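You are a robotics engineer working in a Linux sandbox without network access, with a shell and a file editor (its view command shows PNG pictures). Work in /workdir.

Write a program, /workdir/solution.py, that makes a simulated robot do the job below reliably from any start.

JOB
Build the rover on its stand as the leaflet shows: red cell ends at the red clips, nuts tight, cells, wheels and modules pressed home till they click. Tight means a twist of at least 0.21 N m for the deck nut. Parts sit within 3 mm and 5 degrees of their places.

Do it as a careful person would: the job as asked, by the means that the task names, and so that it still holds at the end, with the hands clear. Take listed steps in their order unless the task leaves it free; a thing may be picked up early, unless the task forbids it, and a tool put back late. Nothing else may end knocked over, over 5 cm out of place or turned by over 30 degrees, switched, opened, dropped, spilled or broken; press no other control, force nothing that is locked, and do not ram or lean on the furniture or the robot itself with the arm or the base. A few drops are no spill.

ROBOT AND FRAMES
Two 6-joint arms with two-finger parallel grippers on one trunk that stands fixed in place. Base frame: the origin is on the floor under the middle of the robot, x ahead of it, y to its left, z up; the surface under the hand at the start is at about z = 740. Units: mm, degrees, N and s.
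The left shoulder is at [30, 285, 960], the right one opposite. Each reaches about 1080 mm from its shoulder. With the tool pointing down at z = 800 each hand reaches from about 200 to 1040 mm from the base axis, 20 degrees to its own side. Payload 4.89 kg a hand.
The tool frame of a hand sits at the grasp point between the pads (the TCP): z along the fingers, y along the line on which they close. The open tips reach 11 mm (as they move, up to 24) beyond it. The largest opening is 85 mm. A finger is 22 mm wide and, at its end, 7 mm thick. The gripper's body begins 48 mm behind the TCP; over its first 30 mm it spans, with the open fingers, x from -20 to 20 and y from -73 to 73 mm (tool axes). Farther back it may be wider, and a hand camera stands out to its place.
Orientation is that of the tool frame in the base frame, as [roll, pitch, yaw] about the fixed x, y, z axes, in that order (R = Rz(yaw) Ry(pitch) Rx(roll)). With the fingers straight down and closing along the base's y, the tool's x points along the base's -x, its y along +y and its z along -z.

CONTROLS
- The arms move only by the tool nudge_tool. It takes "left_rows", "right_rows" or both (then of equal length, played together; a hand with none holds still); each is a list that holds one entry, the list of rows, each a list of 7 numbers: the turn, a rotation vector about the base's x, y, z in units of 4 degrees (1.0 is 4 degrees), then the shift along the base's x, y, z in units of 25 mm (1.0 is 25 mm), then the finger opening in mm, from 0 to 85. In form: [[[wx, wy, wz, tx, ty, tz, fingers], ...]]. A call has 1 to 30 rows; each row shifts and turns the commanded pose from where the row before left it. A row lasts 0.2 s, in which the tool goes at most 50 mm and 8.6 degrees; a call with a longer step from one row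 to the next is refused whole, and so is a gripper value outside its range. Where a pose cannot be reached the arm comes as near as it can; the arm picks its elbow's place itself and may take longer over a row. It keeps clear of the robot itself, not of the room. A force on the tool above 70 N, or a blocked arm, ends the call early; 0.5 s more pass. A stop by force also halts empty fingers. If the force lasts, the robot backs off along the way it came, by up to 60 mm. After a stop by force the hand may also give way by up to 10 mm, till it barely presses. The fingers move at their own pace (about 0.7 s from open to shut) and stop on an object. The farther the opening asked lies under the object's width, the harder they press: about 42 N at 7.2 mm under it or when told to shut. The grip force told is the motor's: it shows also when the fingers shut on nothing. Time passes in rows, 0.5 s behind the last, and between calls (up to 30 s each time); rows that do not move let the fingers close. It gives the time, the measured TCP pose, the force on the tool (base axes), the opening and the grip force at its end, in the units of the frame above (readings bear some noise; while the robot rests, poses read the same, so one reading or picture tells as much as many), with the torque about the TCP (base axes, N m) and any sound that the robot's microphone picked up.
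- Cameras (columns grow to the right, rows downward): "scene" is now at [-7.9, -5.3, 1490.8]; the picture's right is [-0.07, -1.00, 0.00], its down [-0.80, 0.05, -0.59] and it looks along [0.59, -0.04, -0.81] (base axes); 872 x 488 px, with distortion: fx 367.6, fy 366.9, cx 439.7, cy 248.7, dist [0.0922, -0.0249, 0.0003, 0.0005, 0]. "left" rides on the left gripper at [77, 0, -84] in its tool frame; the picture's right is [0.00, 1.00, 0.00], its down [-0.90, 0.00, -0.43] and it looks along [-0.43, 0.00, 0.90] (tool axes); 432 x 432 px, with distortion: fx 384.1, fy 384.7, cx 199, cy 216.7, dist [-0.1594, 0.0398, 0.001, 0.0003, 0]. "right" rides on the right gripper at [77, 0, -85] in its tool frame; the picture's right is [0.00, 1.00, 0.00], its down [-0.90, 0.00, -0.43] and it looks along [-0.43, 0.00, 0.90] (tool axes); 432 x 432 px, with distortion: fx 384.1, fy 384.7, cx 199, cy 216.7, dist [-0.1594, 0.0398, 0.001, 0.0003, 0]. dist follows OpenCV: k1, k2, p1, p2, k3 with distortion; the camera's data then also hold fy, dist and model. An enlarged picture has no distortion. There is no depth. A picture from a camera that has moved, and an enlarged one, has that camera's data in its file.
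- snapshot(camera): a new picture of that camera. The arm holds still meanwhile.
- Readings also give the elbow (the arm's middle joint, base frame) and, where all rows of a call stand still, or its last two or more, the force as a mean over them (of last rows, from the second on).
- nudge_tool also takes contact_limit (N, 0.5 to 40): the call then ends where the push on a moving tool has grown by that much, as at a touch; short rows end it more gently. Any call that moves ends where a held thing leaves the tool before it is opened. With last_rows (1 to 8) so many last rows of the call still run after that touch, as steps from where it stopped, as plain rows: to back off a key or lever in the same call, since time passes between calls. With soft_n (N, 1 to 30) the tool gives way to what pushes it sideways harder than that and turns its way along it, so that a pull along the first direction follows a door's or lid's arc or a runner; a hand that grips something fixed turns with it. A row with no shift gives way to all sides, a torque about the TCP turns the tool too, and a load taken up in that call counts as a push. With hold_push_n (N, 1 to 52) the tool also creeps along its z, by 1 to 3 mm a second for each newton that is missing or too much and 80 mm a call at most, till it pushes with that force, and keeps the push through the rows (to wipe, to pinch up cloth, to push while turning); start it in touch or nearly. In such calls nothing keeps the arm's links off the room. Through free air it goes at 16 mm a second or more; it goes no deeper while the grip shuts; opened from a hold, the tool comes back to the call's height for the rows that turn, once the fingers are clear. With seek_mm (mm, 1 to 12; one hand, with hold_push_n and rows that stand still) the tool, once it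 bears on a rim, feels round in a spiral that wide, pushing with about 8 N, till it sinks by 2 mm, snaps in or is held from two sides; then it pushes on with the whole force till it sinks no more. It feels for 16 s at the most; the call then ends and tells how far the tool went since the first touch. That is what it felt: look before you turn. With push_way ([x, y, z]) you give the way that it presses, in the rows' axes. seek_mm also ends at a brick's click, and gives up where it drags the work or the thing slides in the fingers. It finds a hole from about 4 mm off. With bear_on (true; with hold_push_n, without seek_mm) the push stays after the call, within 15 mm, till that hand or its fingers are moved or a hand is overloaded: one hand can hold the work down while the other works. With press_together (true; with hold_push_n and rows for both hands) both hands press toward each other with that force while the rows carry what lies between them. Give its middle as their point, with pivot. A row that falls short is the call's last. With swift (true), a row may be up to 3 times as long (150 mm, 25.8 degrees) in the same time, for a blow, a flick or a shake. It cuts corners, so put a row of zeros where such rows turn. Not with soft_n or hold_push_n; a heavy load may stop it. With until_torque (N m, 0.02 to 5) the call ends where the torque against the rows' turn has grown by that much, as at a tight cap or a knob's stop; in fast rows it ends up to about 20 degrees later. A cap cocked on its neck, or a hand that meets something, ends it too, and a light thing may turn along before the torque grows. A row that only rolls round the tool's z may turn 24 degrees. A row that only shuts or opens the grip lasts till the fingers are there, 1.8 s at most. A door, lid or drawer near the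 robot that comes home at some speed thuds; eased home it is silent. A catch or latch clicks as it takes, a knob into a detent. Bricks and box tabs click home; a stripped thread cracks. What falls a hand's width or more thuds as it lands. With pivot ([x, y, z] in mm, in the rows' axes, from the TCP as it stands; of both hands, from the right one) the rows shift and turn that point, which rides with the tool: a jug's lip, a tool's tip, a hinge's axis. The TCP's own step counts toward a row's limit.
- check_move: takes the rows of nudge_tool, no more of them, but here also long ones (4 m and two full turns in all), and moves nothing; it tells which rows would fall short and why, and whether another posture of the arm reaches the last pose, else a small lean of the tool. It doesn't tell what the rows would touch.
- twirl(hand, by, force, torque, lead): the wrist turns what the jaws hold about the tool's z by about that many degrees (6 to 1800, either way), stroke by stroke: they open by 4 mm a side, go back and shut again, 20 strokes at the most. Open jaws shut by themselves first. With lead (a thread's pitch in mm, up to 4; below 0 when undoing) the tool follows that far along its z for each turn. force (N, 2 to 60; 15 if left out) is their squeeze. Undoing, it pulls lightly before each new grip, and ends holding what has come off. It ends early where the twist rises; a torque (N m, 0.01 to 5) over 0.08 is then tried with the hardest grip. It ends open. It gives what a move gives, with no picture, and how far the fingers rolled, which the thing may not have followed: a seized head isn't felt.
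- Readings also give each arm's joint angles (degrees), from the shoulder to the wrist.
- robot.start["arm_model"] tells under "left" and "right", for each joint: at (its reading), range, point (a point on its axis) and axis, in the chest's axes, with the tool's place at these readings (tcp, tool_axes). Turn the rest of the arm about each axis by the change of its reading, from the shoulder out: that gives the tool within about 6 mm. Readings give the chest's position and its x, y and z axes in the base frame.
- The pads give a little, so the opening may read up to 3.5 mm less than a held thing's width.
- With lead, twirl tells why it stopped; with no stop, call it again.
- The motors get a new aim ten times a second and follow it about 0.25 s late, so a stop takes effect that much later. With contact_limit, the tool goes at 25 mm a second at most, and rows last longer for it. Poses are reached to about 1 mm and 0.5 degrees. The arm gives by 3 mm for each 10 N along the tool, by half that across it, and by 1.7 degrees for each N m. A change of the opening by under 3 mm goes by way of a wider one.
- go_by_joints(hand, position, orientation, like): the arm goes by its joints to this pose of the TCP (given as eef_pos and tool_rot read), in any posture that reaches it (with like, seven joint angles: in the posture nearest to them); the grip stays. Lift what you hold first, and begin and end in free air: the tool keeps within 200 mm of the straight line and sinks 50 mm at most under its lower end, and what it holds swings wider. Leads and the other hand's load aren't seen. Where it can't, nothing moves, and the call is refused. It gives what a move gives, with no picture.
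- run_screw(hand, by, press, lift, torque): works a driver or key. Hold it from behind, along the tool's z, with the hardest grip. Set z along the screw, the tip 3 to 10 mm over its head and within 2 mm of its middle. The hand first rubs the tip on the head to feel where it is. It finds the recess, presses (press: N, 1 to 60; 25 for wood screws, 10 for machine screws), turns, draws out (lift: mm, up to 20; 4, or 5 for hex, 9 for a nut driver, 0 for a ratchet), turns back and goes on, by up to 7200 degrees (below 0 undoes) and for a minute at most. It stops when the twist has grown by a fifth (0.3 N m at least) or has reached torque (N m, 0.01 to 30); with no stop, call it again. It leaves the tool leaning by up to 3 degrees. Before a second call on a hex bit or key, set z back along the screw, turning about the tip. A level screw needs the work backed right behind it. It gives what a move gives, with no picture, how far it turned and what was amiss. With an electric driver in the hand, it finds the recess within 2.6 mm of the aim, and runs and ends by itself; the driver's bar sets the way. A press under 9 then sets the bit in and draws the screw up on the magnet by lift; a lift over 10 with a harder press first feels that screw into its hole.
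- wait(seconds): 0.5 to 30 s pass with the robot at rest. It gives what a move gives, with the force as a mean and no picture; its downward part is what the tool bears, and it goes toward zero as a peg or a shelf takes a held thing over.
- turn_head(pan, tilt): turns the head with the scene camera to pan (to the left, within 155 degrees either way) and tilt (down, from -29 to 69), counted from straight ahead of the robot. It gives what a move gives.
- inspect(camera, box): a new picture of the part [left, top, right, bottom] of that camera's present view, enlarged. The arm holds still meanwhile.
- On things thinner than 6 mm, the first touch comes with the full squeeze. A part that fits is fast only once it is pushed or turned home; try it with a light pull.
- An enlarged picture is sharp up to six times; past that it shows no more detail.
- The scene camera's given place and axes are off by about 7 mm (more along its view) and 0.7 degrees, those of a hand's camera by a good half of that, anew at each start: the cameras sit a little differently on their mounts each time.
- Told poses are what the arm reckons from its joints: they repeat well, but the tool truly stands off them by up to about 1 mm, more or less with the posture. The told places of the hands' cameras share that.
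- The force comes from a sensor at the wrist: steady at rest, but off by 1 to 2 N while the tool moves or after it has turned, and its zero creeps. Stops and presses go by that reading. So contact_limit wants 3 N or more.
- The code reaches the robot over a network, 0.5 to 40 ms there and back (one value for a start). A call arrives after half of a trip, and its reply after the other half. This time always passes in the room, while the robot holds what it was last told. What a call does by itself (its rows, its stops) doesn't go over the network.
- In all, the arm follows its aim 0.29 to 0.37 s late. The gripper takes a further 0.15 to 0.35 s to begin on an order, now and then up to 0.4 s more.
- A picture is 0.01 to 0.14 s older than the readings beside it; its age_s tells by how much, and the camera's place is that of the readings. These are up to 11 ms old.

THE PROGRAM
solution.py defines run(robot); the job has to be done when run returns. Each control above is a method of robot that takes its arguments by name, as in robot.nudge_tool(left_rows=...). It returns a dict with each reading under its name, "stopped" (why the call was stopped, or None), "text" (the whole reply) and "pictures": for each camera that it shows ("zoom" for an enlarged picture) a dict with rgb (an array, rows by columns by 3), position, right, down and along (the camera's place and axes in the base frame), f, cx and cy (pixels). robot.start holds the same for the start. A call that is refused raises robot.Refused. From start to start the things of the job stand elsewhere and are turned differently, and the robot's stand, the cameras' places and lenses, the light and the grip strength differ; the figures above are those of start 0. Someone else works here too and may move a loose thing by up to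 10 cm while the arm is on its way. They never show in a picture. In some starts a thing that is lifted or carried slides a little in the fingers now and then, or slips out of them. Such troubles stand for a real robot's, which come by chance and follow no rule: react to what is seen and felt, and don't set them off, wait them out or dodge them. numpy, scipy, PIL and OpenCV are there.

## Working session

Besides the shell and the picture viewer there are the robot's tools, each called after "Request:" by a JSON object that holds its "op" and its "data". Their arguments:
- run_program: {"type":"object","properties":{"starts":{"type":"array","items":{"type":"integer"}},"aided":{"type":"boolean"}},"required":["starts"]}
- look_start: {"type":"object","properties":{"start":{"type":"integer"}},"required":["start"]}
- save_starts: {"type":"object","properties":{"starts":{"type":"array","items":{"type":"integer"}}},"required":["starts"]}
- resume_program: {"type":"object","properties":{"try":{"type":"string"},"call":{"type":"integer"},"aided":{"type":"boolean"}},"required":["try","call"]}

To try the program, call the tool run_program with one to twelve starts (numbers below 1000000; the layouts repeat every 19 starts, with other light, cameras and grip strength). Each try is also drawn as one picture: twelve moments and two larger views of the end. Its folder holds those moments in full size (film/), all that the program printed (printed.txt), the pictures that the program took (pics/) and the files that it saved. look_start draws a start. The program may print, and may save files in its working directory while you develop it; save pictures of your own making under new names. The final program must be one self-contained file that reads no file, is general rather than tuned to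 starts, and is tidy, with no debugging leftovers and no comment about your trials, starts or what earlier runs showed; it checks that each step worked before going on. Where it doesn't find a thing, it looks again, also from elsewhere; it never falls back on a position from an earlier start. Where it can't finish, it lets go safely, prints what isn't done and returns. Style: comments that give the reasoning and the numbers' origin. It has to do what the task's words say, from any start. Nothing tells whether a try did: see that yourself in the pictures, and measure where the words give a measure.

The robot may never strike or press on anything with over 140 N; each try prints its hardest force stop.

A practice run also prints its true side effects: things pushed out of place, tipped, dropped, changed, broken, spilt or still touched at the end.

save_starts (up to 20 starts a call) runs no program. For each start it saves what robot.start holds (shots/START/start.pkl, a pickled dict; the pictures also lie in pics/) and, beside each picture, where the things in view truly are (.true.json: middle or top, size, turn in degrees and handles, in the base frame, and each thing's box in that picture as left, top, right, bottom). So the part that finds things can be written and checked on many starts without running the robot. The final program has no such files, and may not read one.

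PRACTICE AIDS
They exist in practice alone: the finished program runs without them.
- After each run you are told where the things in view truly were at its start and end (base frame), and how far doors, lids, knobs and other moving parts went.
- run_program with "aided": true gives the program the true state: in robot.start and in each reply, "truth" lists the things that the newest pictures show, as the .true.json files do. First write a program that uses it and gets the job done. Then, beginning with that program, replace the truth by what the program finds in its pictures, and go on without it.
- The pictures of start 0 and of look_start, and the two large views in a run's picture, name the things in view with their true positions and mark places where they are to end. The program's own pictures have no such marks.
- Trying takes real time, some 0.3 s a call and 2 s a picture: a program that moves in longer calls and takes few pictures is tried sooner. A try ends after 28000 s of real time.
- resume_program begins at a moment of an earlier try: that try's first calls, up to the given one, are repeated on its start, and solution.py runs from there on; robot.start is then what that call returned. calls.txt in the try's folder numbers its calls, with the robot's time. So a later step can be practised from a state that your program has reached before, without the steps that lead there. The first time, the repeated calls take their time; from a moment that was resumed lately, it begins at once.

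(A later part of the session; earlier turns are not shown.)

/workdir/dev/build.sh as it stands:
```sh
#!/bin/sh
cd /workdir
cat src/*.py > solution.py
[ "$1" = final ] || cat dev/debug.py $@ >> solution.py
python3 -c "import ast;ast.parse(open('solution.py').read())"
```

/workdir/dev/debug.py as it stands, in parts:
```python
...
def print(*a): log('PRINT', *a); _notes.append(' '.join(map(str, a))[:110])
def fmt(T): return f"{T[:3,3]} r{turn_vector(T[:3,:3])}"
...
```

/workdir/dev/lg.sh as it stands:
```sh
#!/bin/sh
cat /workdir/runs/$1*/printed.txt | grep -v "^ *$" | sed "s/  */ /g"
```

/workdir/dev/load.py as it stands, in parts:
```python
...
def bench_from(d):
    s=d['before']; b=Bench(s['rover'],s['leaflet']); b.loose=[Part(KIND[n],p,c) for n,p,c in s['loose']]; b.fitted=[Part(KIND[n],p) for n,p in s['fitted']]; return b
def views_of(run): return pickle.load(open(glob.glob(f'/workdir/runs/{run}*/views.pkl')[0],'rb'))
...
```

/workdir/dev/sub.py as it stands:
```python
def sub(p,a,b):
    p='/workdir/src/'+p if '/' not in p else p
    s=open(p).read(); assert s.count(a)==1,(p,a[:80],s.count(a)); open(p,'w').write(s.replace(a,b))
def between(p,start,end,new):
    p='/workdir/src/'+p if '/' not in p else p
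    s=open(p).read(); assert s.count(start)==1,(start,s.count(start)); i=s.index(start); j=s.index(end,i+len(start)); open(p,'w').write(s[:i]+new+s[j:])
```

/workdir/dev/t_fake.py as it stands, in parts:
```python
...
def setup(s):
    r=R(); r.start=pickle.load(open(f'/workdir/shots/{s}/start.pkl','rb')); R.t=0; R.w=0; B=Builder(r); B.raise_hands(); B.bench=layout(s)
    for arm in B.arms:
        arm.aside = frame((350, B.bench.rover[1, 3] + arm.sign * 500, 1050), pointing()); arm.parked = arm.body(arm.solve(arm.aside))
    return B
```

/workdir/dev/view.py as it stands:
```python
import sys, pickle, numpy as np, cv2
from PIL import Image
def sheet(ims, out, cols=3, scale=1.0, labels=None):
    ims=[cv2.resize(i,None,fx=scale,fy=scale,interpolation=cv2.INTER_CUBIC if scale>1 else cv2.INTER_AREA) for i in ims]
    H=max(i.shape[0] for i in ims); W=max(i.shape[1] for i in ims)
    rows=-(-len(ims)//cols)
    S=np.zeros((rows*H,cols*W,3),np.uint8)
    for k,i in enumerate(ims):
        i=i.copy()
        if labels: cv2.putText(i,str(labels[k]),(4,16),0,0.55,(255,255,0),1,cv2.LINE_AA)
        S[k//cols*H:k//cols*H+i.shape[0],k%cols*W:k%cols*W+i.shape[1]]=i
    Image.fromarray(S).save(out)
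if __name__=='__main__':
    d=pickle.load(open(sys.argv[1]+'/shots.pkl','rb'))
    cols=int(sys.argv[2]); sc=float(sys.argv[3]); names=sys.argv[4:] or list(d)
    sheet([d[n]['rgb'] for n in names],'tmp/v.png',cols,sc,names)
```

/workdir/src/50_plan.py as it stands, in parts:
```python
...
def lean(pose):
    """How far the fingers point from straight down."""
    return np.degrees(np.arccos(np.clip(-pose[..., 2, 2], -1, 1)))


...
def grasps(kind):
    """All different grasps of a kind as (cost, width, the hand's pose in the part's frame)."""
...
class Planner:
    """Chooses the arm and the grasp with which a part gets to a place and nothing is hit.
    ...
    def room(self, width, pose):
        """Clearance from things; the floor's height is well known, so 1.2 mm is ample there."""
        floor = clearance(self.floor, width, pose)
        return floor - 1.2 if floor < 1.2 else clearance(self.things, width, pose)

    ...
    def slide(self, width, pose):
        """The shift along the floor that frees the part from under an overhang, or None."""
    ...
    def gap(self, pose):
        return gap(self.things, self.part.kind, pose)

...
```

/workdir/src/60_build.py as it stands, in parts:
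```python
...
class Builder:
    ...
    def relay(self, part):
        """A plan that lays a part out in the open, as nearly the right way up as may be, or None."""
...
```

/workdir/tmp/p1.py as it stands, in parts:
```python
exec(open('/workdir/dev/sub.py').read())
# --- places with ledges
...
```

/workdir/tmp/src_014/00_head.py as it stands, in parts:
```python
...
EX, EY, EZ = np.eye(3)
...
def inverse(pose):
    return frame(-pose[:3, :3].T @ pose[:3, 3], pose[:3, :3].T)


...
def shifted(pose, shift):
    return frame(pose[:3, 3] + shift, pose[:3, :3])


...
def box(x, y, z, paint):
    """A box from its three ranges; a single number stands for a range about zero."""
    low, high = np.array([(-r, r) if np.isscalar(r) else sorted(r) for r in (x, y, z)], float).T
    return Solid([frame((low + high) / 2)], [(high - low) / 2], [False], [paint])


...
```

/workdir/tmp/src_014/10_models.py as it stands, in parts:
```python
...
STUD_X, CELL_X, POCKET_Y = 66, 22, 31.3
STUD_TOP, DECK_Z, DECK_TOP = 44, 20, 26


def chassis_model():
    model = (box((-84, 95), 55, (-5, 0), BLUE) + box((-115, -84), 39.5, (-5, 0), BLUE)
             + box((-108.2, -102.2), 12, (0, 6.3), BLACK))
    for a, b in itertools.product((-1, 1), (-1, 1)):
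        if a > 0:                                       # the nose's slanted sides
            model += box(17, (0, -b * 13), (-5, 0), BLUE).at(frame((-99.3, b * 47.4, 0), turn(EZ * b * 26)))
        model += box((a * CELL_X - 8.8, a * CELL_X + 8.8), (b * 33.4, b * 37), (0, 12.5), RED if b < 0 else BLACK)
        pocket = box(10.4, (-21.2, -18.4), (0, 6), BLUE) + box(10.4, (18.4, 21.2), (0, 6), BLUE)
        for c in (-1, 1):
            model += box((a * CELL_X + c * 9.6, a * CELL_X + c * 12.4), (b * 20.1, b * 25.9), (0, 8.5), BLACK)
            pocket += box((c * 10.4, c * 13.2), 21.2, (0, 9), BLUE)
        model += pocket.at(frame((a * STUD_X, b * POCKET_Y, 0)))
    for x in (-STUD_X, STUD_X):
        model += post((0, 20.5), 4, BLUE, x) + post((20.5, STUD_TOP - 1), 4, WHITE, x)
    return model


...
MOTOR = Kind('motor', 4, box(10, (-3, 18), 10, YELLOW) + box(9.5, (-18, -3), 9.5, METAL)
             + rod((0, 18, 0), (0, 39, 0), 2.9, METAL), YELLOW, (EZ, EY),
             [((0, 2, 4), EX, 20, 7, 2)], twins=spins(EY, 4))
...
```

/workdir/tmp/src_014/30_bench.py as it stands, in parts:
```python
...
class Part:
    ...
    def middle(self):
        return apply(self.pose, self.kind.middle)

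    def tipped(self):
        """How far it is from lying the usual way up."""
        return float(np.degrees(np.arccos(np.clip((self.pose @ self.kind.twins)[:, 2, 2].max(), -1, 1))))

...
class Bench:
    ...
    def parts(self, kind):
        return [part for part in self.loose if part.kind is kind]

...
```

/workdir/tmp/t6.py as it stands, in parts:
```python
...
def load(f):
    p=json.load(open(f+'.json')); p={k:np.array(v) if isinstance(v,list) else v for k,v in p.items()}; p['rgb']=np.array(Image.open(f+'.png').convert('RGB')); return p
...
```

View /workdir/tmp/v.png

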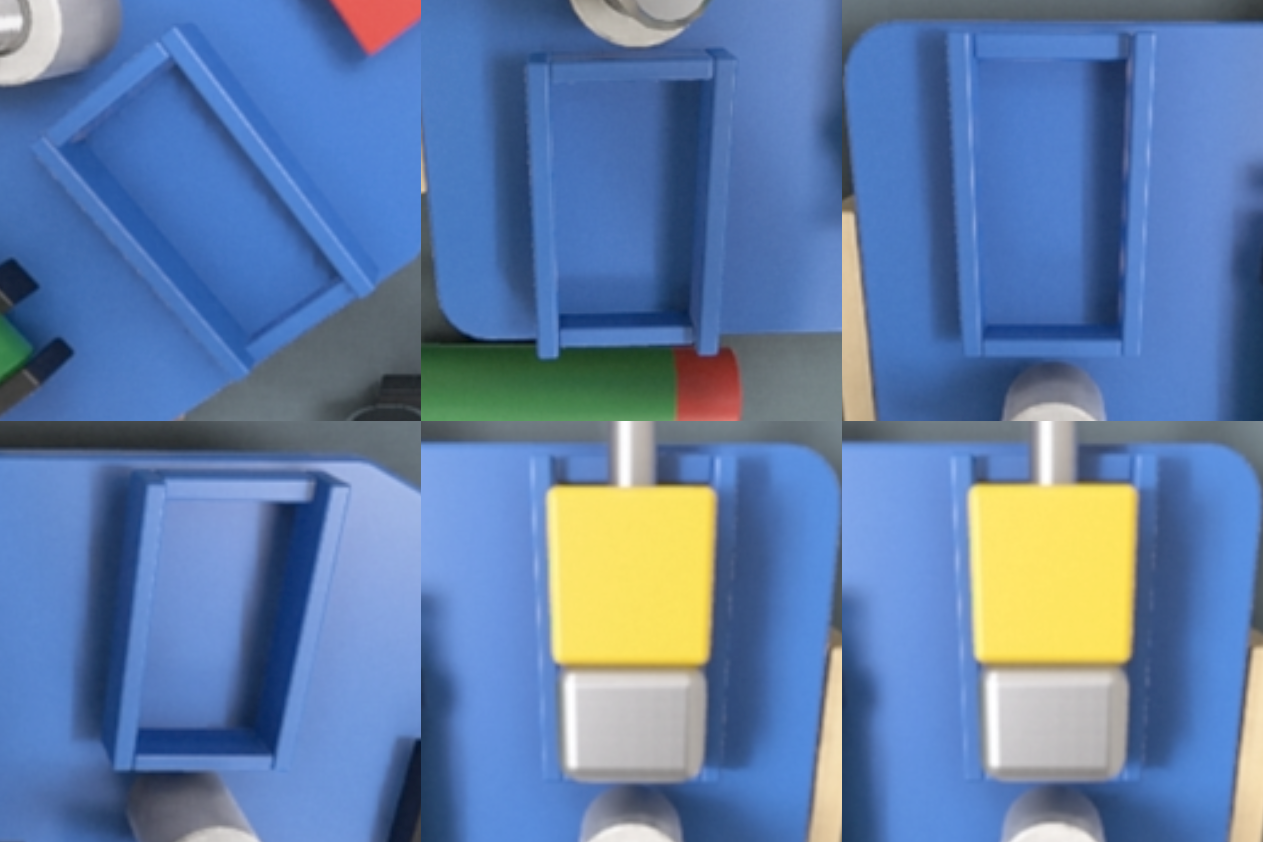

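```bash
cd /workdir && cat > dev/ins.py <<'EOF'
import sys,re,glob
for run in sys.argv[1:]:
    print('==',run); out=''
    for l in open(glob.glob(f'/workdir/runs/{run}*/printed.txt')[0]):
        l=re.sub(r' +',' ',l.strip()); t=re.match(r'\[(\d+) ',l); l=re.sub(r'^\[[^\]]*\] ?','',l)
        num=lambda s:'('+','.join(f'{float(x):.1f}' for x in s.split())+')'
        if l.startswith('===='): out+=f'\n{t[1]} {l[5:]}:'
        elif m:=re.match(r'v(\d+) sight .* w (\S+) score (\S+) load moved \[(.*?)\] turned \[(.*?)\]',l): out+=f' v{m[1]}{num(m[4])}sw{float(m[5].split()[1]):.0f}'
        elif m:=re.match(r'nudge (\w)\S* (seek\S* )?off \[(.*?)\]',l): out+=' '+('S' if m[2] else m[1])+num(m[3])+('!' if 'snap' in l else '')
        elif l.startswith('insert'): out+=' OK' if 'True' in l else ' FAIL'
        elif l.startswith('PRINT'): out+=f'\n   {t[1]} '+l[6:90]
        elif l.startswith('touch rise'): out+=' rise'+l[10:]
        elif ' inspect ' in l: out+=' '+l
    print(out)
EOF
python3 dev/ins.py 015_start39 | awk '/cell:/{p=1} /deck:/{p=0} p' | sed 's/ c(/ (/g' | cut -c1-700; python3 dev/ins.py 015_start37 015_start74 | sed 's/ c(/ (/g' | cut -c1-600
```

```text
179 cell: v22(-0.7,0.6,-0.1)sw-1 (0.5,-0.9,5.8) h(0.1,-0.8,-0.2)! OK
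223 cell: v24(-0.3,0.2,-0.1)sw-1 (-0.3,-0.8,6.0) h(-0.3,-0.6,0.9)! OK
260 line sensor:
   281 line sensor: the line sensor cannot be grasped as it lies
   292 line sensor: there is no way to grasp the line sensor v29(0.9,-0.5,0.1)sw-0 (0.3,0.4,0.7)! h(0.3,0.4,0.4) OK
340 motor: v33(-1.5,-1.3,4.4)sw1 (0.1,-0.2,7.8) (0.6,0.4,7.8) (0.1,0.3,7.6) (-1.1,0.4,7.8) (-0.9,-1.1,8.0) (-0.6,1.1,8.0) (-0.2,-1.1,7.7) (-1.1,1.5,7.9) (-0.6,-1.6,8.0) FAIL v34(0.0,0.0,0.0)sw-0 (0.2,0.4,7.8) (0.4,-0.2,7.7) (0.7,0.4,7.8) (1.1,-0.1,7.8) (0.7,0.9,7.5) (0.5,-1.2,7.8) (0.8,1.8,7.5) (1.0,-2.1,7.7) FAIL v35(-0.3,0.1,0.0)sw-0 (0.1,-0.0,7.7) (0.4,-0.0,7.4) (0.7,0.8,7.8) (1.0,-0.1,7.9) (0.6,1.1,7.3) (0.7,-1.0,7.9) (0.8,1.7,7.6) (0.2,-1.8,7.7) FAIL
   603 motor: the motor does not go home v38(-0.4,0.6,0.3)sw-2 (0.1,0.1,9.2) (0.7,-0.1,9.2) (-0.5,-0.2,9.3) (1.6,-0.1,9.2) (-0.8,-0.2,9.2) (1.9,-0.6,9.0) (-1.2,-0.5,9.3) FAIL v39(-0.4,-0.5,0.2)sw-1 (0.1,-1.0,9.5) (1.0,-0.4,9.3) (-0.3,-0.1,9.2) (1.6,0.0,9.5) (-1.1,-0.1,9.5) (1.9,-0.1,9.2) (-1.8,-0.8,9.2) FAIL v40(0.2,0.1,0.2)sw-1 (-0.6,0.9,0.6) OK rise 1.2
766 motor: v42(-0.1,0.4,0.2)sw1 (0.2,0.1,9.7) (0.6,0.1,9.3) (-0.7,0.2,9.5) (1.1,-0.1,9.4) (-0.9,-0.3,9.6) (1.8,-0.3,9.1) (-2.3,-0.2,9.3) FAIL v43(-0.0,0.2,0.0)sw0 (-0.0,-0.2,9.3) (1.0,0.4,9.2) (-0.0,0.4,9.2) (1.2,-0.4,9.6) (-0.7,0.2,9.2) (1.9,-0.3,9.3) (-1.3,-0.1,9.4) FAIL v44(-0.4,0.3,0.0)sw-0 (-0.2,-0.1,9.4) (0.6,-0.1,9.4) (0.1,-0.3,9.6) (1.6,-0.4,9.4) (-1.1,-0.3,9.3) (1.4,0.6,9.4) (-1.3,-0.1,9.4) FAIL
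   949 motor: the motor does not go home v47(0.3,0.1,0.1)sw-1 (-0.2,0.7,11.8) (0.4,-0.2,11.9) (-0.5,0.3,11.8) (1.3,0.2,11.8) (-1.1,0.1,11.9) (1.6,-0.3,11.9) (-1.8,-0.2,11.8) FAIL v48(0.1,-0.1,0.1)sw-0 (0.1,0.6,12.0) (0.4,-0.5,12.0) (-0.4,-0.1,11.9) (0.7,0.0,11.9) (-0.8,0.0,12.2) (2.3,-0.5,12.0) (-1.0,0.2,12.0) FAIL v49(-0.0,0.2,0.1)sw-0 (0.1,-0.3,11.9) (0.8,0.6,12.0) (-0.8,-0.1,11.8) (1.4,0.1,12.2) (-0.8,0.3,12.0) (1.9,-0.1,11.9) (-1.2,-0.1,12.1) FAIL
   1140 motor: the motor does not go home
   1168 motor: the motor is not where it was v54(0.2,0.2,0.2)sw-1 (0.6,-0.6,9.2) (0.6,0.2,9.3) (-0.6,0.2,9.0) (1.2,0.3,9.1) (-1.0,-0.7,9.2) (1.7,-0.2,9.2) (-1.7,-0.3,9.2) FAIL v55(0.1,0.1,0.5)sw-2 (0.2,-0.5,11.3) (0.4,0.1,11.3) (-0.3,-0.4,11.3) (1.5,0.2,11.3) (-0.9,0.1,11.4) (2.4,0.1,11.3) (-1.4,-0.6,11.4) FAIL v56(0.0,0.0,0.6)sw-3 (0.3,0.7,4.5) (-0.3,0.6,4.8) (-0.4,-0.1,5.7) (0.4,0.8,4.7) (-0.5,-0.4,6.4) (0.1,1.6,4.6) (-0.2,-1.6,6.1) FAIL
   1362 motor: the motor does not go home v59(-0.8,0.2,0.2)sw1 (0.2,0.3,9.3) (0.9,-0.4,9.1) (-0.6,0.1,9.3) (1.4,0.3,9.3) (-1.4,0.1,9.4) (1.9,0.0,9.2) (-1.3,-0.3,9.4) FAIL v60(0.2,0.5,0.0)sw0 (0.9,0.0,9.0) (0.7,-0.4,9.1) (-0.7,-0.3,9.2) (1.5,0.2,9.1) (-0.9,-0.5,9.0) (2.0,0.2,9.2) (-1.0,-0.8,9.3) FAIL v61(0.0,0.2,0.0)sw0 (0.4,-0.3,9.2) (0.8,-0.5,9.0) (0.0,0.2,9.2) (1.8,0.2,9.1) (-0.8,-0.1,9.2) (1.5,-0.2,9.2) (-2.0,-0.6,9.0) FAIL
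   1556 motor: the motor does not go home v64(-0.4,0.0,0.1)sw-0 (0.2,0.3,9.7) (0.9,0.6,9.6) (-0.3,0.4,9.5) (0.8,0.6,9.9) (-0.8,0.2,9.8) (1.6,0.9,9.8) (-1.2,-0.2,9.8) FAIL v65(-0.0,0.2,0.0)sw0 (-0.3,0.4,0.8) OK rise -0.08
1668 motor: v67(0.2,0.1,0.4)sw2 (0.9,0.2,9.7) (0.5,-0.0,9.8) (-0.3,-0.1,9.5) (1.2,-0.1,9.6) (-0.4,-0.5,9.5) (1.6,-0.2,9.8) (-1.1,-0.3,9.5) FAIL v68(0.0,0.3,0.1)sw0 (-0.6,0.0,9.5) (0.7,-0.3,10.0) (-0.7,0.1,9.6) (0.9,0.2,9.7) (-1.7,-0.2,9.8) (1.7,-0.2,10.0) (-1.1,0.1,9.6) FAIL v69(0.1,-0.3,0.0)sw-0 (0.5,0.2,9.7) (0.6,0.1,9.9) (-0.7,-0.3,9.7) (1.1,-0.1,9.7) (-0.9,-0.3,9.6) (1.7,0.2,9.8) (-1.6,-0.3,9.8) FAIL
   1848 motor: the motor does not go home v72(-0.0,-0.3,0.1)sw-0 (0.3,0.8,10.1) (0.6,0.2,10.3) (-0.4,0.1,10.1) (1.3,0.1,10.2) (-1.1,0.4,10.5) (2.1,0.2,10.1) (-1.5,-0.0,10.3) FAIL v73(0.5,-0.1,0.1)sw-0 (-0.1,-0.3,1.2) OK rise 0.24
1954 motor: v75(0.2,0.0,0.3)sw2 (0.0,-0.4,9.3) (1.0,-0.7,9.3) (-0.1,-0.0,4.8) OK rise -0.14
== 015_start37
 rise -0.26
66 spacer: v15(0.0,-0.8,0.0)sw-0 OK v16 inspect spacer True 0.3 [-0.3 -2.7 -0. -0. 0.2 0.8]
121 spacer: v18(-0.1,-0.6,0.0)sw-1 (0.5,-0.2,39.2) S(-1.6,-0.2,-4.6) OK v19 inspect spacer True 0.31 [-0.3 -2.9 -0. -0. -0.2 0.5]
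162 cell: v21(0.4,-0.0,0.1)sw1 (-0.0,0.4,7.5) h(0.1,0.3,2.5)! OK
202 cell: v25(-1.3,0.2,0.0)sw-0 (0.5,-0.0,11.9) (-0.1,0.4,7.2) h(0.0,0.4,1.9)! OK
282 line sensor: v27(0.2,-0.3,0.1)sw-0 (0.2,-0.1,-0.8)! h(0.3,-0.0,-0.9) OK
329 motor: v29(0.0,-0.7,0.1)sw1 (0.7,0.0,1.0) OK rise -0.53
374 motor:
   383 motor: the motor is not where it was v33(0.2,-0.5,0.2)sw1 (-0.2,-0.3,0.7) OK rise -1.0
429 motor: v35(0.4,-0.3,0.0)sw0 (-0.1,-0.1,9.6) (0.3,-0.2,9.4) (-1.1,0.2,9.6) (1.5,0.3,9.4) (-0.9,0.3,9.4) (1.8,0.3,9.4) (-1.6,-0.2,9.5) FAIL v36(-0.2,-0.3,0.0)sw0 (0.1,-0.0,9.2) (1.1,0.6,9.2) (-0.7,-0.4,9.3) (1.7,-0.3,9.4) (-0.7,-0.7,9.2) (2.1,0.1,9.2) (-1.6,0.2,9.2) FAIL v37(0.3,0.2,0.1)sw-0 (0.3,0.8,9.4) (0.6,0.4,9.0) (-0.3,-0.2,9.0) (0.9,-0.1,9.2) (-1.0,-0.2,9.4) (2.1,0.1,9.2) (-1.3,0.1,9.2) FAIL
   622 motor: the motor does not go home v40(0.3,0.1,0.2)sw1 (0.1,-0.0,0.4) OK rise 0.2
673 motor: v42(-0.1,-0.4,0.3)sw-2 (0.5,0.7,8.8) (0.3,0.1,8.8) (-1.1,-0.1,8.7) (1.4,0.2,8.8) (-0.8,-0.3,8.5) (1.1,0.1,8.8) (-1.6,0.5,8.7) FAIL v43(-0.0,0.1,0.2)sw-1 (0.2,0.4,9.1) (0.3,0.5,9.0) (-0.2,0.6,9.0) (1.0,0.3,9.0) (-1.3,0.4,9.1) (1.8,-0.1,9.1) (-1.3,0.2,9.2) FAIL v44(-1.4,-0.3,3.6)sw-1 (0.1,-0.0,1.1) OK rise 4.33 v46 inspect motor False 0.59 [ 7.9 0.6 -0.4 -0.4 0.7 -1. ]
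   827 motor: the motor does not sit right
   839 motor: there is no way to grasp the motor
   852 motor: there is no way to grasp the motor
   864 motor: there is no way to grasp the motor
   875 motor: there is no way to grasp the motor
   884 motor: there is no way to grasp the motor
   895 motor: there is no way to grasp the motor
   911 motor: there is no way to grasp the motor
   911 Giving up: no motor could be fitted. Not done: motor, deck, nut, nut, wheel, wheel, 
== 015_start74
 rise -0.18
66 spacer: v15(-0.2,-0.2,0.0)sw-0 OK v16 inspect spacer True 0.32 [-0.5 -2. -0. -0. 0.3 -0.1]
127 spacer:
   139 spacer: the spacer is not where it was
   159 spacer: the spacer is not where it was v25(-0.2,-0.5,-0.0)sw-0 (-0.6,0.3,11.4) S(-1.4,0.9,0.4) OK v26 inspect spacer True 0.09 [ 0.1 -0.2 0. -0.1 -0.1 0.5]
246 cell: v28(-0.4,-0.3,0.1)sw3 (0.5,0.6,6.9) h(0.8,0.7,2.8) S(0.8,0.8,2.7)! h(0.8,0.7,2.4) OK
289 cell: v30(0.8,0.7,0.1)sw0 (0.0,0.1,5.6) h(-0.3,-0.1,1.5) S(-0.3,0.1,-0.3)! h(-0.3,-0.0,-0.7) OK
332 line sensor: v32(-0.3,0.2,0.0)sw-0 (-0.5,-0.2,-0.2)! h(-0.5,0.0,-0.2) OK
379 motor:
   406 motor: the left arm was stopped: stopped in row 3 (left hand): the held thing left t v36(-0.3,-0.3,0.1)sw-1 (-0.2,-0.7,9.2) (0.9,-0.3,9.3) (-0.2,-0.9,9.2) (1.8,0.2,9.2) (-1.4,-0.2,9.2) (1.8,0.3,9.2) (-1.8,-0.1,9.2) FAIL v37(0.2,0.1,0.1)sw-1 (-0.2,-0.6,9.5) (0.4,-0.3,9.4) (-0.9,-0.4,9.4) (1.3,-0.2,9.4) (-1.0,-0.2,9.3) (2.2,0.3,9.5) (-1.7,0.0,9.4) FAIL v38(-1.3,-0.0,4.1)sw-2 OK rise 4.46 v39 inspect motor True 0.56 [ 1.5 0.1 0.8 -0.2 0.3 -0.6]
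   558 motor: the motor does not sit right v42(0.2,-0.6,0.2)sw1 (0.1,-0.3,7.2) (0.7,0.3,7.2) (0.2,0.2,7.2) (0.3,0.9,7.2) (0.1,-1.4,7.1) (-0.2,1.6,7.3) (-0.1,-1.5,7.2) FAIL v43(-0.2,0.5,0.1)sw0 (-0.4,-0.5,7.1) (0.4,0.6,7.1) (0.7,-0.3,7.3) (-0.0,1.2,7.0) (-0.0,-1.3,7.0) (0.5,1.2,7.0) (-0.0,-1.6,7.0) FAIL v44(0.1,0.3,0.0)sw-0 (-0.3,0.1,7.1) (0.1,0.6,7.1) (0.1,-0.5,7.0) (0.1,0.7,7.1) (0.3,-1.3,7.0) (-0.5,1.7,7.1) (0.6,-2.0,7.0) FAIL
   734 motor: the motor does not go home
   757 motor: the motor is not where it was
   956 Giving up: no motor could be fitted. Not done: motor, motor, motor, motor, deck, nut
```

```bash
cd /workdir && cat > solution.py <<'EOF'
import numpy as np
def run(robot):
    r=robot.start; cmd=np.zeros(3)
    def go(rows):
        nonlocal cmd
        r=robot.nudge_tool(left_rows=[[[0,0,0,*(np.array(s)/25),85] for s in rows]]); cmd=cmd+np.sum(rows,0); return r
    r=go([(0,0,-30)]*4+[(0,0,0)]); p0=np.array(r['left_eef_pos']); a0=np.array(r['left_tool_rot']); cmd=np.zeros(3)
    def show(tag,r): print(tag,cmd.round(2),'err',(np.array(r['left_eef_pos'])-p0-cmd).round(1),'rot',((np.array(r['left_tool_rot'])-a0+180)%360-180).round(1),np.array(r['left_joint angles'])[[0,1,3,4,5,6]])
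    for k in range(2): show('still',go([(0,0,0)]))
    for k in range(7): show('x+',go([(0.25,0,0)]))
    for k in range(7): show('x-',go([(-0.25,0,0)]))
    for k in range(7): show('y+',go([(0,0.25,0)]))
    for k in range(6):
        go([(0,-0.3,4)]); show('down',go([(0,0,-1)]*4))
    for k in range(5):
        go([(0.3,0,4)]); show('down',go([(0,0,-1)]*4))
    for k in range(4):
        go([(0,0,4)]); show('same',go([(0,0,-1)]*4))
    for k in range(6): show('z-',go([(0,0,-1.2)]))
EOF
```

```text
(no output)
```

Request:
{"op": "run_program", "data": {"starts": [45], "aided": true}}

```text
start 45: the program ran to its end; ended at 63 s after 60 calls; force stops 0; side effects: none; picture: runs/016_start45/film.png
truly, at the start (base frame, mm): gear motor middle [500.0, 213.0, 760.0], turned 89.0 degrees; gear motor middle [500.0, -113.0, 760.0], turned 91.0 degrees; gear motor middle [555.0, 213.0, 760.0], turned 89.0 degrees; gear motor middle [555.0, -113.0, 760.0], turned 91.0 degrees; deck spacer middle [459.0, 156.0, 760.0], turned -25.0 degrees; deck spacer middle [518.0, 143.0, 760.0], turned 116.0 degrees; top deck middle [735.0, -220.0, 765.0], turned 0.0 degrees; rover wheel middle [520.0, 325.0, 758.0], turned -90.0 degrees; rover wheel middle [418.0, -199.0, 754.0], turned 12.0 degrees; rover wheel middle [520.0, 415.0, 758.0], turned -90.0 degrees; rover wheel middle [520.0, -315.0, 758.0], turned -90.0 degrees; battery cell middle [766.0, 185.0, 759.0], turned 77.0 degrees; deck nut middle [629.0, -69.0, 757.0], turned 84.0 degrees; battery cell middle [694.0, 295.0, 759.0], turned -173.0 degrees; deck nut middle [604.0, -182.0, 757.0], turned -118.0 degrees; controller board middle [700.0, 134.0, 760.0], turned 145.0 degrees
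truly, at the end (base frame, mm): gear motor middle [500.0, 213.0, 760.0], turned 89.0 degrees; gear motor middle [500.0, -113.0, 760.0], turned 91.0 degrees; gear motor middle [555.0, 213.0, 760.0], turned 89.0 degrees; gear motor middle [555.0, -113.0, 760.0], turned 91.0 degrees; deck spacer middle [459.0, 156.0, 760.0], turned -25.0 degrees; deck spacer middle [518.0, 143.0, 760.0], turned 116.0 degrees; top deck middle [735.0, -220.0, 765.0], turned 0.0 degrees; rover wheel middle [520.0, 325.0, 758.0], turned -90.0 degrees; rover wheel middle [418.0, -199.0, 754.0], turned 12.0 degrees; rover wheel middle [520.0, 415.0, 758.0], turned -90.0 degrees; rover wheel middle [520.0, -315.0, 758.0], turned -90.0 degrees; battery cell middle [766.0, 185.0, 759.0], turned 77.0 degrees; deck nut middle [629.0, -69.0, 757.0], turned 84.0 degrees; battery cell middle [694.0, 295.0, 759.0], turned -173.0 degrees; deck nut middle [604.0, -182.0, 757.0], turned -118.0 degrees; controller board middle [700.0, 134.0, 760.0], turned 145.0 degrees
  0.75 0.  ] err [ 1.2 -0.9  0.2] rot [0. 0. 0.] [-10.9  11.9 102.1 114.1  90.  -10.9]
y+ [0. 1. 0.] err [0.9 0.  0.3] rot [0. 0. 0.] [-11.   11.9 102.1 114.1  90.  -11. ]
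y+ [0.   1.25 0.  ] err [ 1.  -0.2  0.3] rot [0. 0. 0.] [-11.   11.9 102.1 114.1  90.  -11. ]
y+ [0.  1.5 0. ] err [ 0.9 -0.5  0.3] rot [0. 0. 0.] [-11.   11.9 102.1 114.1  90.  -11. ]
y+ [0.   1.75 0.  ] err [ 0.9 -0.8  0.3] rot [0. 0. 0.] [-11.   11.9 102.1 114.1  90.  -11. ]
down [0.   1.45 0.  ] err [ 1.1 -0.4 -0.1] rot [0. 0. 0.] [-11.   11.9 102.2 114.1  90.  -11. ]
down [0.   1.15 0.  ] err [ 0.8 -0.3 -0.4] rot [0. 0. 0.] [-11.   11.9 102.2 114.2  90.  -11. ]
down [0.   0.85 0.  ] err [ 0.9 -0.7 -0.2] rot [0. 0. 0.] [-11.   11.9 102.2 114.1  90.  -11. ]
down [0.   0.55 0.  ] err [ 0.9 -0.4 -0.1] rot [0. 0. 0.] [-11.   11.9 102.2 114.1  90.  -11. ]
down [0.   0.25 0.  ] err [0.8 0.1 0.2] rot [0. 0. 0.] [-11.   11.9 102.2 114.1  90.  -11. ]
down [ 0.   -0.05  0.  ] err [ 0.8 -0.4 -0.1] rot [0. 0. 0.] [-10.9  11.9 102.2 114.1  90.  -10.9]
down [ 0.3  -0.05  0.  ] err [ 0.5 -0.6 -0.2] rot [0. 0. 0.] [-10.9  11.9 102.2 114.1  90.  -10.9]
down [ 0.6  -0.05  0.  ] err [ 0.8 -0.4 -0.1] rot [0. 0. 0.] [-10.9  12.  102.1 114.1  90.  -10.9]
down [ 0.9  -0.05  0.  ] err [ 0.4 -0.3  0.1] rot [0. 0. 0.] [-10.9  12.  102.1 114.1  90.  -10.9]
down [ 1.2  -0.05  0.  ] err [ 0.7 -0.3 -0.6] rot [0. 0. 0.] [-10.9  12.1 102.  114.1  90.  -10.9]
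down [ 1.5  -0.05  0.  ] err [ 0.3 -0.6 -0.5] rot [0. 0. 0.] [-10.9  12.1 102.  114.1  90.  -10.9]
same [ 1.5  -0.05  0.  ] err [ 0.4 -0.6 -0.6] rot [0. 0. 0.] [-10.9  12.1 102.1 114.2  90.  -10.9]
same [ 1.5  -0.05  0.  ] err [ 0.1 -0.6 -0.2] rot [0. 0. 0.] [-10.9  12.  102.  114.1  90.  -10.9]
same [ 1.5  -0.05  0.  ] err [ 0.4 -0.8 -0.4] rot [0. 0. 0.] [-10.9  12.1 102.  114.1  90.  -10.9]
same [ 1.5  -0.05  0.  ] err [ 0.3 -0.8 -0.7] rot [0. 0. 0.] [-10.9  12.1 102.1 114.1  90.  -10.9]
z- [ 1.5  -0.05 -1.2 ] err [ 0.2 -0.8 -0.3] rot [0. 0. 0.] [-10.8  12.1 102.2 114.3  90.  -10.9]
z- [ 1.5  -0.05 -2.4 ] err [ 0.3 -0.8 -0.4] rot [0. 0. 0.] [-10.8  12.2 102.2 114.5  90.  -10.9]
z- [ 1.5  -0.05 -3.6 ] err [ 0.2 -0.6 -0.2] rot [0. 0. 0.] [-10.8  12.2 102.3 114.6  90.  -10.9]
z- [ 1.5  -0.05 -4.8 ] err [ 0.4 -0.6  0.2] rot [0. 0. 0.] [-10.8  12.3 102.4 114.8  90.  -10.9]
z- [ 1.5  -0.05 -6.  ] err [ 0.2 -0.6  0.2] rot [0. 0. 0.] [-10.8  12.4 102.5 114.9  90.  -10.9]
z- [ 1.5  -0.05 -7.2 ] err [ 0.3 -0.6 -0.2] rot [0. 0. 0.] [-10.8  12.5 102.7 115.1  90.  -10.9]
```

```bash
cd /workdir && dev/build.sh; dev/lg.sh 016_start45 | head -20
```

```text
still [0. 0. 0.] err [0.1 0. 0. ] rot [0. 0. 0.] [-10.9 11.8 102.3 114.1 90. -11. ]
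still [0. 0. 0.] err [0.1 0. 0. ] rot [0. 0. 0.] [-10.9 11.8 102.3 114.1 90. -11. ]
x+ [0.25 0. 0. ] err [ 0.9 -0.1 0.2] rot [0. 0. 0.] [-10.9 11.9 102.1 114. 90. -10.9]
x+ [0.5 0. 0. ] err [ 0.6 -0.1 0.2] rot [0. 0. 0.] [-10.9 11.9 102.1 114.1 90. -10.9]
x+ [0.75 0. 0. ] err [ 0.4 -0.1 0.2] rot [0. 0. 0.] [-10.9 11.9 102.1 114.1 90. -10.9]
x+ [1. 0. 0.] err [ 0.1 -0.1 0.2] rot [0. 0. 0.] [-10.9 11.9 102.1 114.1 90. -10.9]
x+ [1.25 0. 0. ] err [-0.1 -0.1 0.2] rot [0. 0. 0.] [-10.9 11.9 102.1 114.1 90. -10.9]
x+ [1.5 0. 0. ] err [ 0.6 -0.3 0.3] rot [0. 0. 0.] [-10.9 12.1 101.9 114. 90. -10.9]
x+ [1.75 0. 0. ] err [ 0.2 -0.2 0.3] rot [0. 0. 0.] [-10.9 12.1 101.9 114. 90. -10.9]
x- [1.5 0. 0. ] err [ 0.6 -0.2 0.3] rot [0. 0. 0.] [-10.9 12.1 101.9 114. 90. -10.9]
x- [1.25 0. 0. ] err [ 0.8 -0.2 0.3] rot [0. 0. 0.] [-10.9 12.1 101.9 114. 90. -10.9]
x- [1. 0. 0.] err [ 0.2 -0.2 0.2] rot [0. 0. 0.] [-10.9 11.9 102.1 114.1 90. -10.9]
x- [0.75 0. 0. ] err [ 0.5 -0.2 0.2] rot [0. 0. 0.] [-10.9 11.9 102.1 114.1 90. -10.9]
x- [0.5 0. 0. ] err [ 0.7 -0.2 0.2] rot [0. 0. 0.] [-10.9 11.9 102.1 114.1 90. -10.9]
x- [0.25 0. 0. ] err [ 0.9 -0.2 0.2] rot [0. 0. 0.] [-10.9 11.9 102.1 114.1 90. -10.9]
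x- [0. 0. 0.] err [ 1.2 -0.2 0.2] rot [0. 0. 0.] [-10.9 11.9 102.1 114.1 90. -10.9]
y+ [0. 0.25 0. ] err [ 1.2 -0.4 0.2] rot [0. 0. 0.] [-10.9 11.9 102.1 114.1 90. -10.9]
y+ [0. 0.5 0. ] err [ 1.1 -0.7 0.2] rot [0. 0. 0.] [-10.9 11.9 102.1 114.1 90. -10.9]
y+ [0. 0.75 0. ] err [ 1.2 -0.9 0.2] rot [0. 0. 0.] [-10.9 11.9 102.1 114.1 90. -10.9]
y+ [0. 1. 0.] err [0.9 0. 0.3] rot [0. 0. 0.] [-11. 11.9 102.1 114.1 90. -11. ]
```

```bash
cd /workdir && cat > tmp/t_q.py <<'EOF'
exec(open('/workdir/dev/load.py').read())
# consecutive sights of one grasp: does the picture of the rover move as the readings say?
rows=[]
for run in ('015_start39','015_start37','015_start45'):
    D=views_of(run)
    for a,b in zip(D,D[1:]):
        if a['tag']==b['tag']=='sight' and a['load'][0]=='motor':
            m=b['tool'][:3,3]-a['tool'][:3,3]; r=b['rover'][:3,3]-a['rover'][:3,3]; rows.append(np.r_[m[:2],r[:2]])
rows=np.array(rows); print(len(rows),'sd tool step',rows[:,:2].std(0),'sd rover jitter',rows[:,2:].std(0),'median abs',np.median(abs(rows[:,2:]),0),'corr',np.corrcoef(rows[:,0],rows[:,2])[0,1].round(2),np.corrcoef(rows[:,1],rows[:,3])[0,1].round(2))
EOF
OMP_NUM_THREADS=1 python3 tmp/t_q.py; dev/lg.sh 015_start74 | sed -n '/v38 sight/,$p' | grep -vE "trim|cont=4 off" | cut -c1-190 | head -50
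```

```text
23 sd tool step [0.76 0.94] sd rover jitter [0.18 0.22] median abs [0.15 0.17] corr 0.11 -0.32
[539 704s c319] v38 sight motor w 20.0 score 0.69 load moved [-1.3 -0.01 4.06] turned [-0.1 -1.6 0.4] rover [ 0.04 -0.08 0.27]
[548 715s c324] insert motor True off [0.05 0.88 0.35]
[555 721s c328] nudge cont=4 F [-0.1 0. 0.3] w 0.0 TOUCH :: 
[556 722s c329] touch rise 4.46
[558 725s c331] v39 inspect motor True 0.56 [ 1.5 0.1 0.8 -0.2 0.3 -0.6]
[558 725s c331] PRINT motor: the motor does not sit right
[560 727s c333] plan motor 0.2s cost 8.3 left w20 o36 lean 1/0 yaw 90/89 mid [-8. 0. 26.] slide [0. 0. 0.]
[566 732s c335] v40 measure motor True 0.59 at [65. 44.2 12.8] moved [-0.5 2.1 3.1] tipped 11.52
[566 732s c335] plan motor 0.2s cost 10.5 left w20 o36 lean 12/0 yaw 91/89 mid [-2. 0. 26.] slide [0. 0. 0.]
[569 736s c337] v41 measure motor True 0.61 at [65.6 44.7 12.8] moved [0.5 0.5 0. ] tipped 10.45
[569 736s c337] plan motor 0.2s cost 8.9 left w20 o36 lean 10/0 yaw 91/89 mid [-8. 0. 26.] slide [0. 0. 0.]
[580 750s c344] v42 sight motor w 20.0 score 0.52 load moved [ 0.19 -0.61 0.22] turned [ 0.1 1. -0.1] rover [ 0.92 -0.58 -0.27]
[628 813s c385] insert motor False off [-0.14 -1.53 7.22]
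[632 820s c390] v43 sight motor w 20.0 score 0.59 load moved [-0.23 0.51 0.05] turned [0. 0.2 0.2] rover [0.07 0.29 0.22]
[680 885s c431] insert motor False off [-0.03 -1.61 7. ]
[685 891s c436] v44 sight motor w 20.0 score 0.59 load moved [0.15 0.26 0.02] turned [-0. -0. 0.1] rover [-0.11 -0.17 -0.21]
[733 942s c477] insert motor False off [ 0.62 -2.04 6.97]
[734 944s c478] PRINT motor: the motor does not go home
[741 951s c483] nudge cont=4 F [-0.9 -0.2 0. ] w 20.0 TOUCH :: 
[744 957s c486] v45 measure motor True 0.37 at [ 64.8 68.6 -17.9] moved [ -2.1 23.5 -39.3] tipped 9.36
[744 959s c486] plan motor 1.7s cost 12.3 left w20 o26 lean 9/0 yaw -54/90 mid [-14. 0. 26.] slide [18. 18. 2.]
[744 960s c486] plan motor 0.8s cost 6.4 left w20 o36 lean 2/0 yaw 87/90 mid [-8. 0. 26.] slide [0. 0. 0.]
[744 961s c486] plan motor 1.5s cost 8.7 left w20 o26 lean 9/0 yaw -54/0 mid [-14. 0. 21.] slide [18. 18. 2.]
[757 970s c490] v46 measure motor False 0.37 at [ 64.8 68.6 -17.9] moved [0. 0. 0.] tipped 9.36
[757 970s c490] PRINT motor: the motor is not where it was
[765 976s c496] v47 search 0.5s motor 0.48[64 42 13] MISSING []
[765 977s c496] plan motor 0.2s None
[765 980s c496] plan motor 2.9s None
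[765 983s c496] plan motor 3.0s None
[765 985s c496] plan motor 2.8s None
[765 986s c496] plan motor 0.3s None
[765 986s c496] plan motor 0.2s None
[765 986s c496] plan motor 0.2s cost 4.3 right w20 o36 lean 2/0 yaw -90/0 mid [-8. 0. 21.] slide [0. 0. 0.]
[785 997s c500] v48 measure motor True 0.7 at [ -79.2 -162.5 -21.5] moved [ 0.3 0.2 -1. ] tipped 0.14
[785 998s c500] v48 measure motor True 0.66 at [-134.1 -161.7 -20.8] moved [0.8 2.7 0.9] tipped 1.38
[785 998s c500] v48 measure nut True 0.59 at [ -43.3 -223.1 -24.5] moved [0.1 0. 0. ] tipped 0.23
[785 998s c500] plan motor 0.2s cost 3.7 right w20 o36 lean 0/0 yaw -90/0 mid [-8. -0. 21.] slide [0. 0. 0.]
[806 1020s c510] nudge cont=4 F [ 0.1 -0.1 0.2] w 20.0 TOUCH :: 
[810 1024s c513] v49 measure motor True 0.71 at [ -1.1 -160.1 -21.2] moved [-0.3 -0.5 -0.3] tipped 0.12
[820 1033s c520] v50 measure motor True 0.63 at [64. 41.8 14.4] moved [-0.3 0.2 1.8] tipped 34.23
[820 1033s c520] plan motor 0.3s None
[820 1036s c520] plan motor 3.1s None
[820 1039s c520] plan motor 2.8s None
[820 1042s c520] plan motor 2.8s None
[820 1042s c520] plan motor 0.4s None
[820 1042s c520] plan motor 0.2s None
[820 1043s c520] plan motor 0.2s cost 3.4 right w20 o36 lean 1/0 yaw 89/0 mid [ 8. 0. 21.] slide [0. 0. 0.]
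[836 1054s c524] v51 measure motor True 0.61 at [-134.3 -162.7 -20.8] moved [-0.2 -1.1 -0. ] tipped 0.52
[836 1054s c524] plan motor 0.2s cost 3.4 right w20 o36 lean 1/0 yaw 90/0 mid [ 8. 0. 21.] slide [0. 0. 0.]
[856 1075s c534] nudge cont=4 F [0.1 0.2 0.2] w 20.0 TOUCH :: 
```

```bash
cd /workdir
cat > tmp/p2.py <<'EOF'
exec(open('/workdir/dev/sub.py').read())
sub('10_models.py',"box(10.4, (-21.2, -18.4), (0, 6), BLUE) + box(10.4, (18.4, 21.2), (0, 6), BLUE)","box(10.4, (-b * 21.2, -b * 18.4), (0, WALL), BLUE) + box(10.4, (b * 18.4, b * 21.2), (0, 5.8), BLUE)")
sub('10_models.py',"21.2, (0, 9), BLUE)","21.2, (0, WALL), BLUE)")
sub('10_models.py',"STUD_TOP, DECK_Z, DECK_TOP = 44, 20, 26\n","STUD_TOP, DECK_Z, DECK_TOP = 44, 20, 26\nWALL = 9.8                          # the height of a pocket's walls, but for the low one under the shaft\n")
EOF
python3 tmp/p2.py; cat > tmp/t_ng.py <<'EOF'
sys_argv=1
import sys; sys.argv=sys.argv[:1]; __name__='x'
exec(open('/workdir/dev/t_fake.py').read())
for run,s,idx in (('015_start37',37,(-2,)),('015_start74',74,(48,-2))):
  D=views_of(run)
  for i in idx:
    B=setup(s%19); B.bench=b=bench_from(D[i])
    part=min(b.parts(MOTOR),key=lambda p:np.linalg.norm(p.middle()-b.rover[:3,3])); P=Planner(b,part)
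    print(run,i,fmt(inverse(b.rover)@part.pose),'tip',part.tipped(),'gaps',[round(P.gap(shifted(part.pose,z*EZ)),1) for z in range(0,24,2)])
    n=0
    for cost,w,g in grasps(MOTOR):
        for pose in part.pose@MOTOR.twins@g:
            if lean(pose)<25 and P.room(w,pose)>=1:
                n+=1
                if n<3: print('   room',P.room(w,pose),[round(P.room(o,pose),1) for o in (26,30,36)],P.slide(w,pose))
    print('  ',n,'grasps; relay',B.relay(part))
EOF
OMP_NUM_THREADS=1 python3 tmp/t_ng.py;  OMP_NUM_THREADS=1 python3 dev/show.py 015_start37 3 1 46 48 -1 raw; cp tmp/v.png tmp/a.png; OMP_NUM_THREADS=1 python3 dev/show.py 015_start74 3 1 39 47 50 raw; python3 -c "
import cv2,numpy as np
a,b=cv2.imread('tmp/a.png'),cv2.imread('tmp/v.png'); cv2.imwrite('tmp/v.png',np.vstack([a[:432,:1296],b[:432,:1296]]))"
```

```text
015_start37 -2 [-66.75 -33.94   7.14] r[   4.71   -5.92 -179.15] tip 4.5165758428178515 gaps [-2.5, -2.0, -0.3, -0.3, -0.1, -0.0, 0.1, 0.5, 2.2, 4.2, 6.2, 8.2]
   0 grasps; relay None
015_start74 48 [64.72 31.28 11.03] r[  8.91 -15.29   1.21] tip 17.492722579077725 gaps [-2.5, -1.2, -0.7, -0.7, -0.0, 1.6, 2.1, 2.3, 3.6, 5.4, 6.7, 7.0]
   0 grasps; relay None
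015_start74 -2 [64.96 31.58 12.37] r[ 12.28 -32.17   1.88] tip 34.227509089128866 gaps [-2.5, -2.0, -0.9, 0.9, 1.9, 2.3, 2.8, 3.3, 4.0, 5.4, 7.0, 7.8]
   0 grasps; relay None
```

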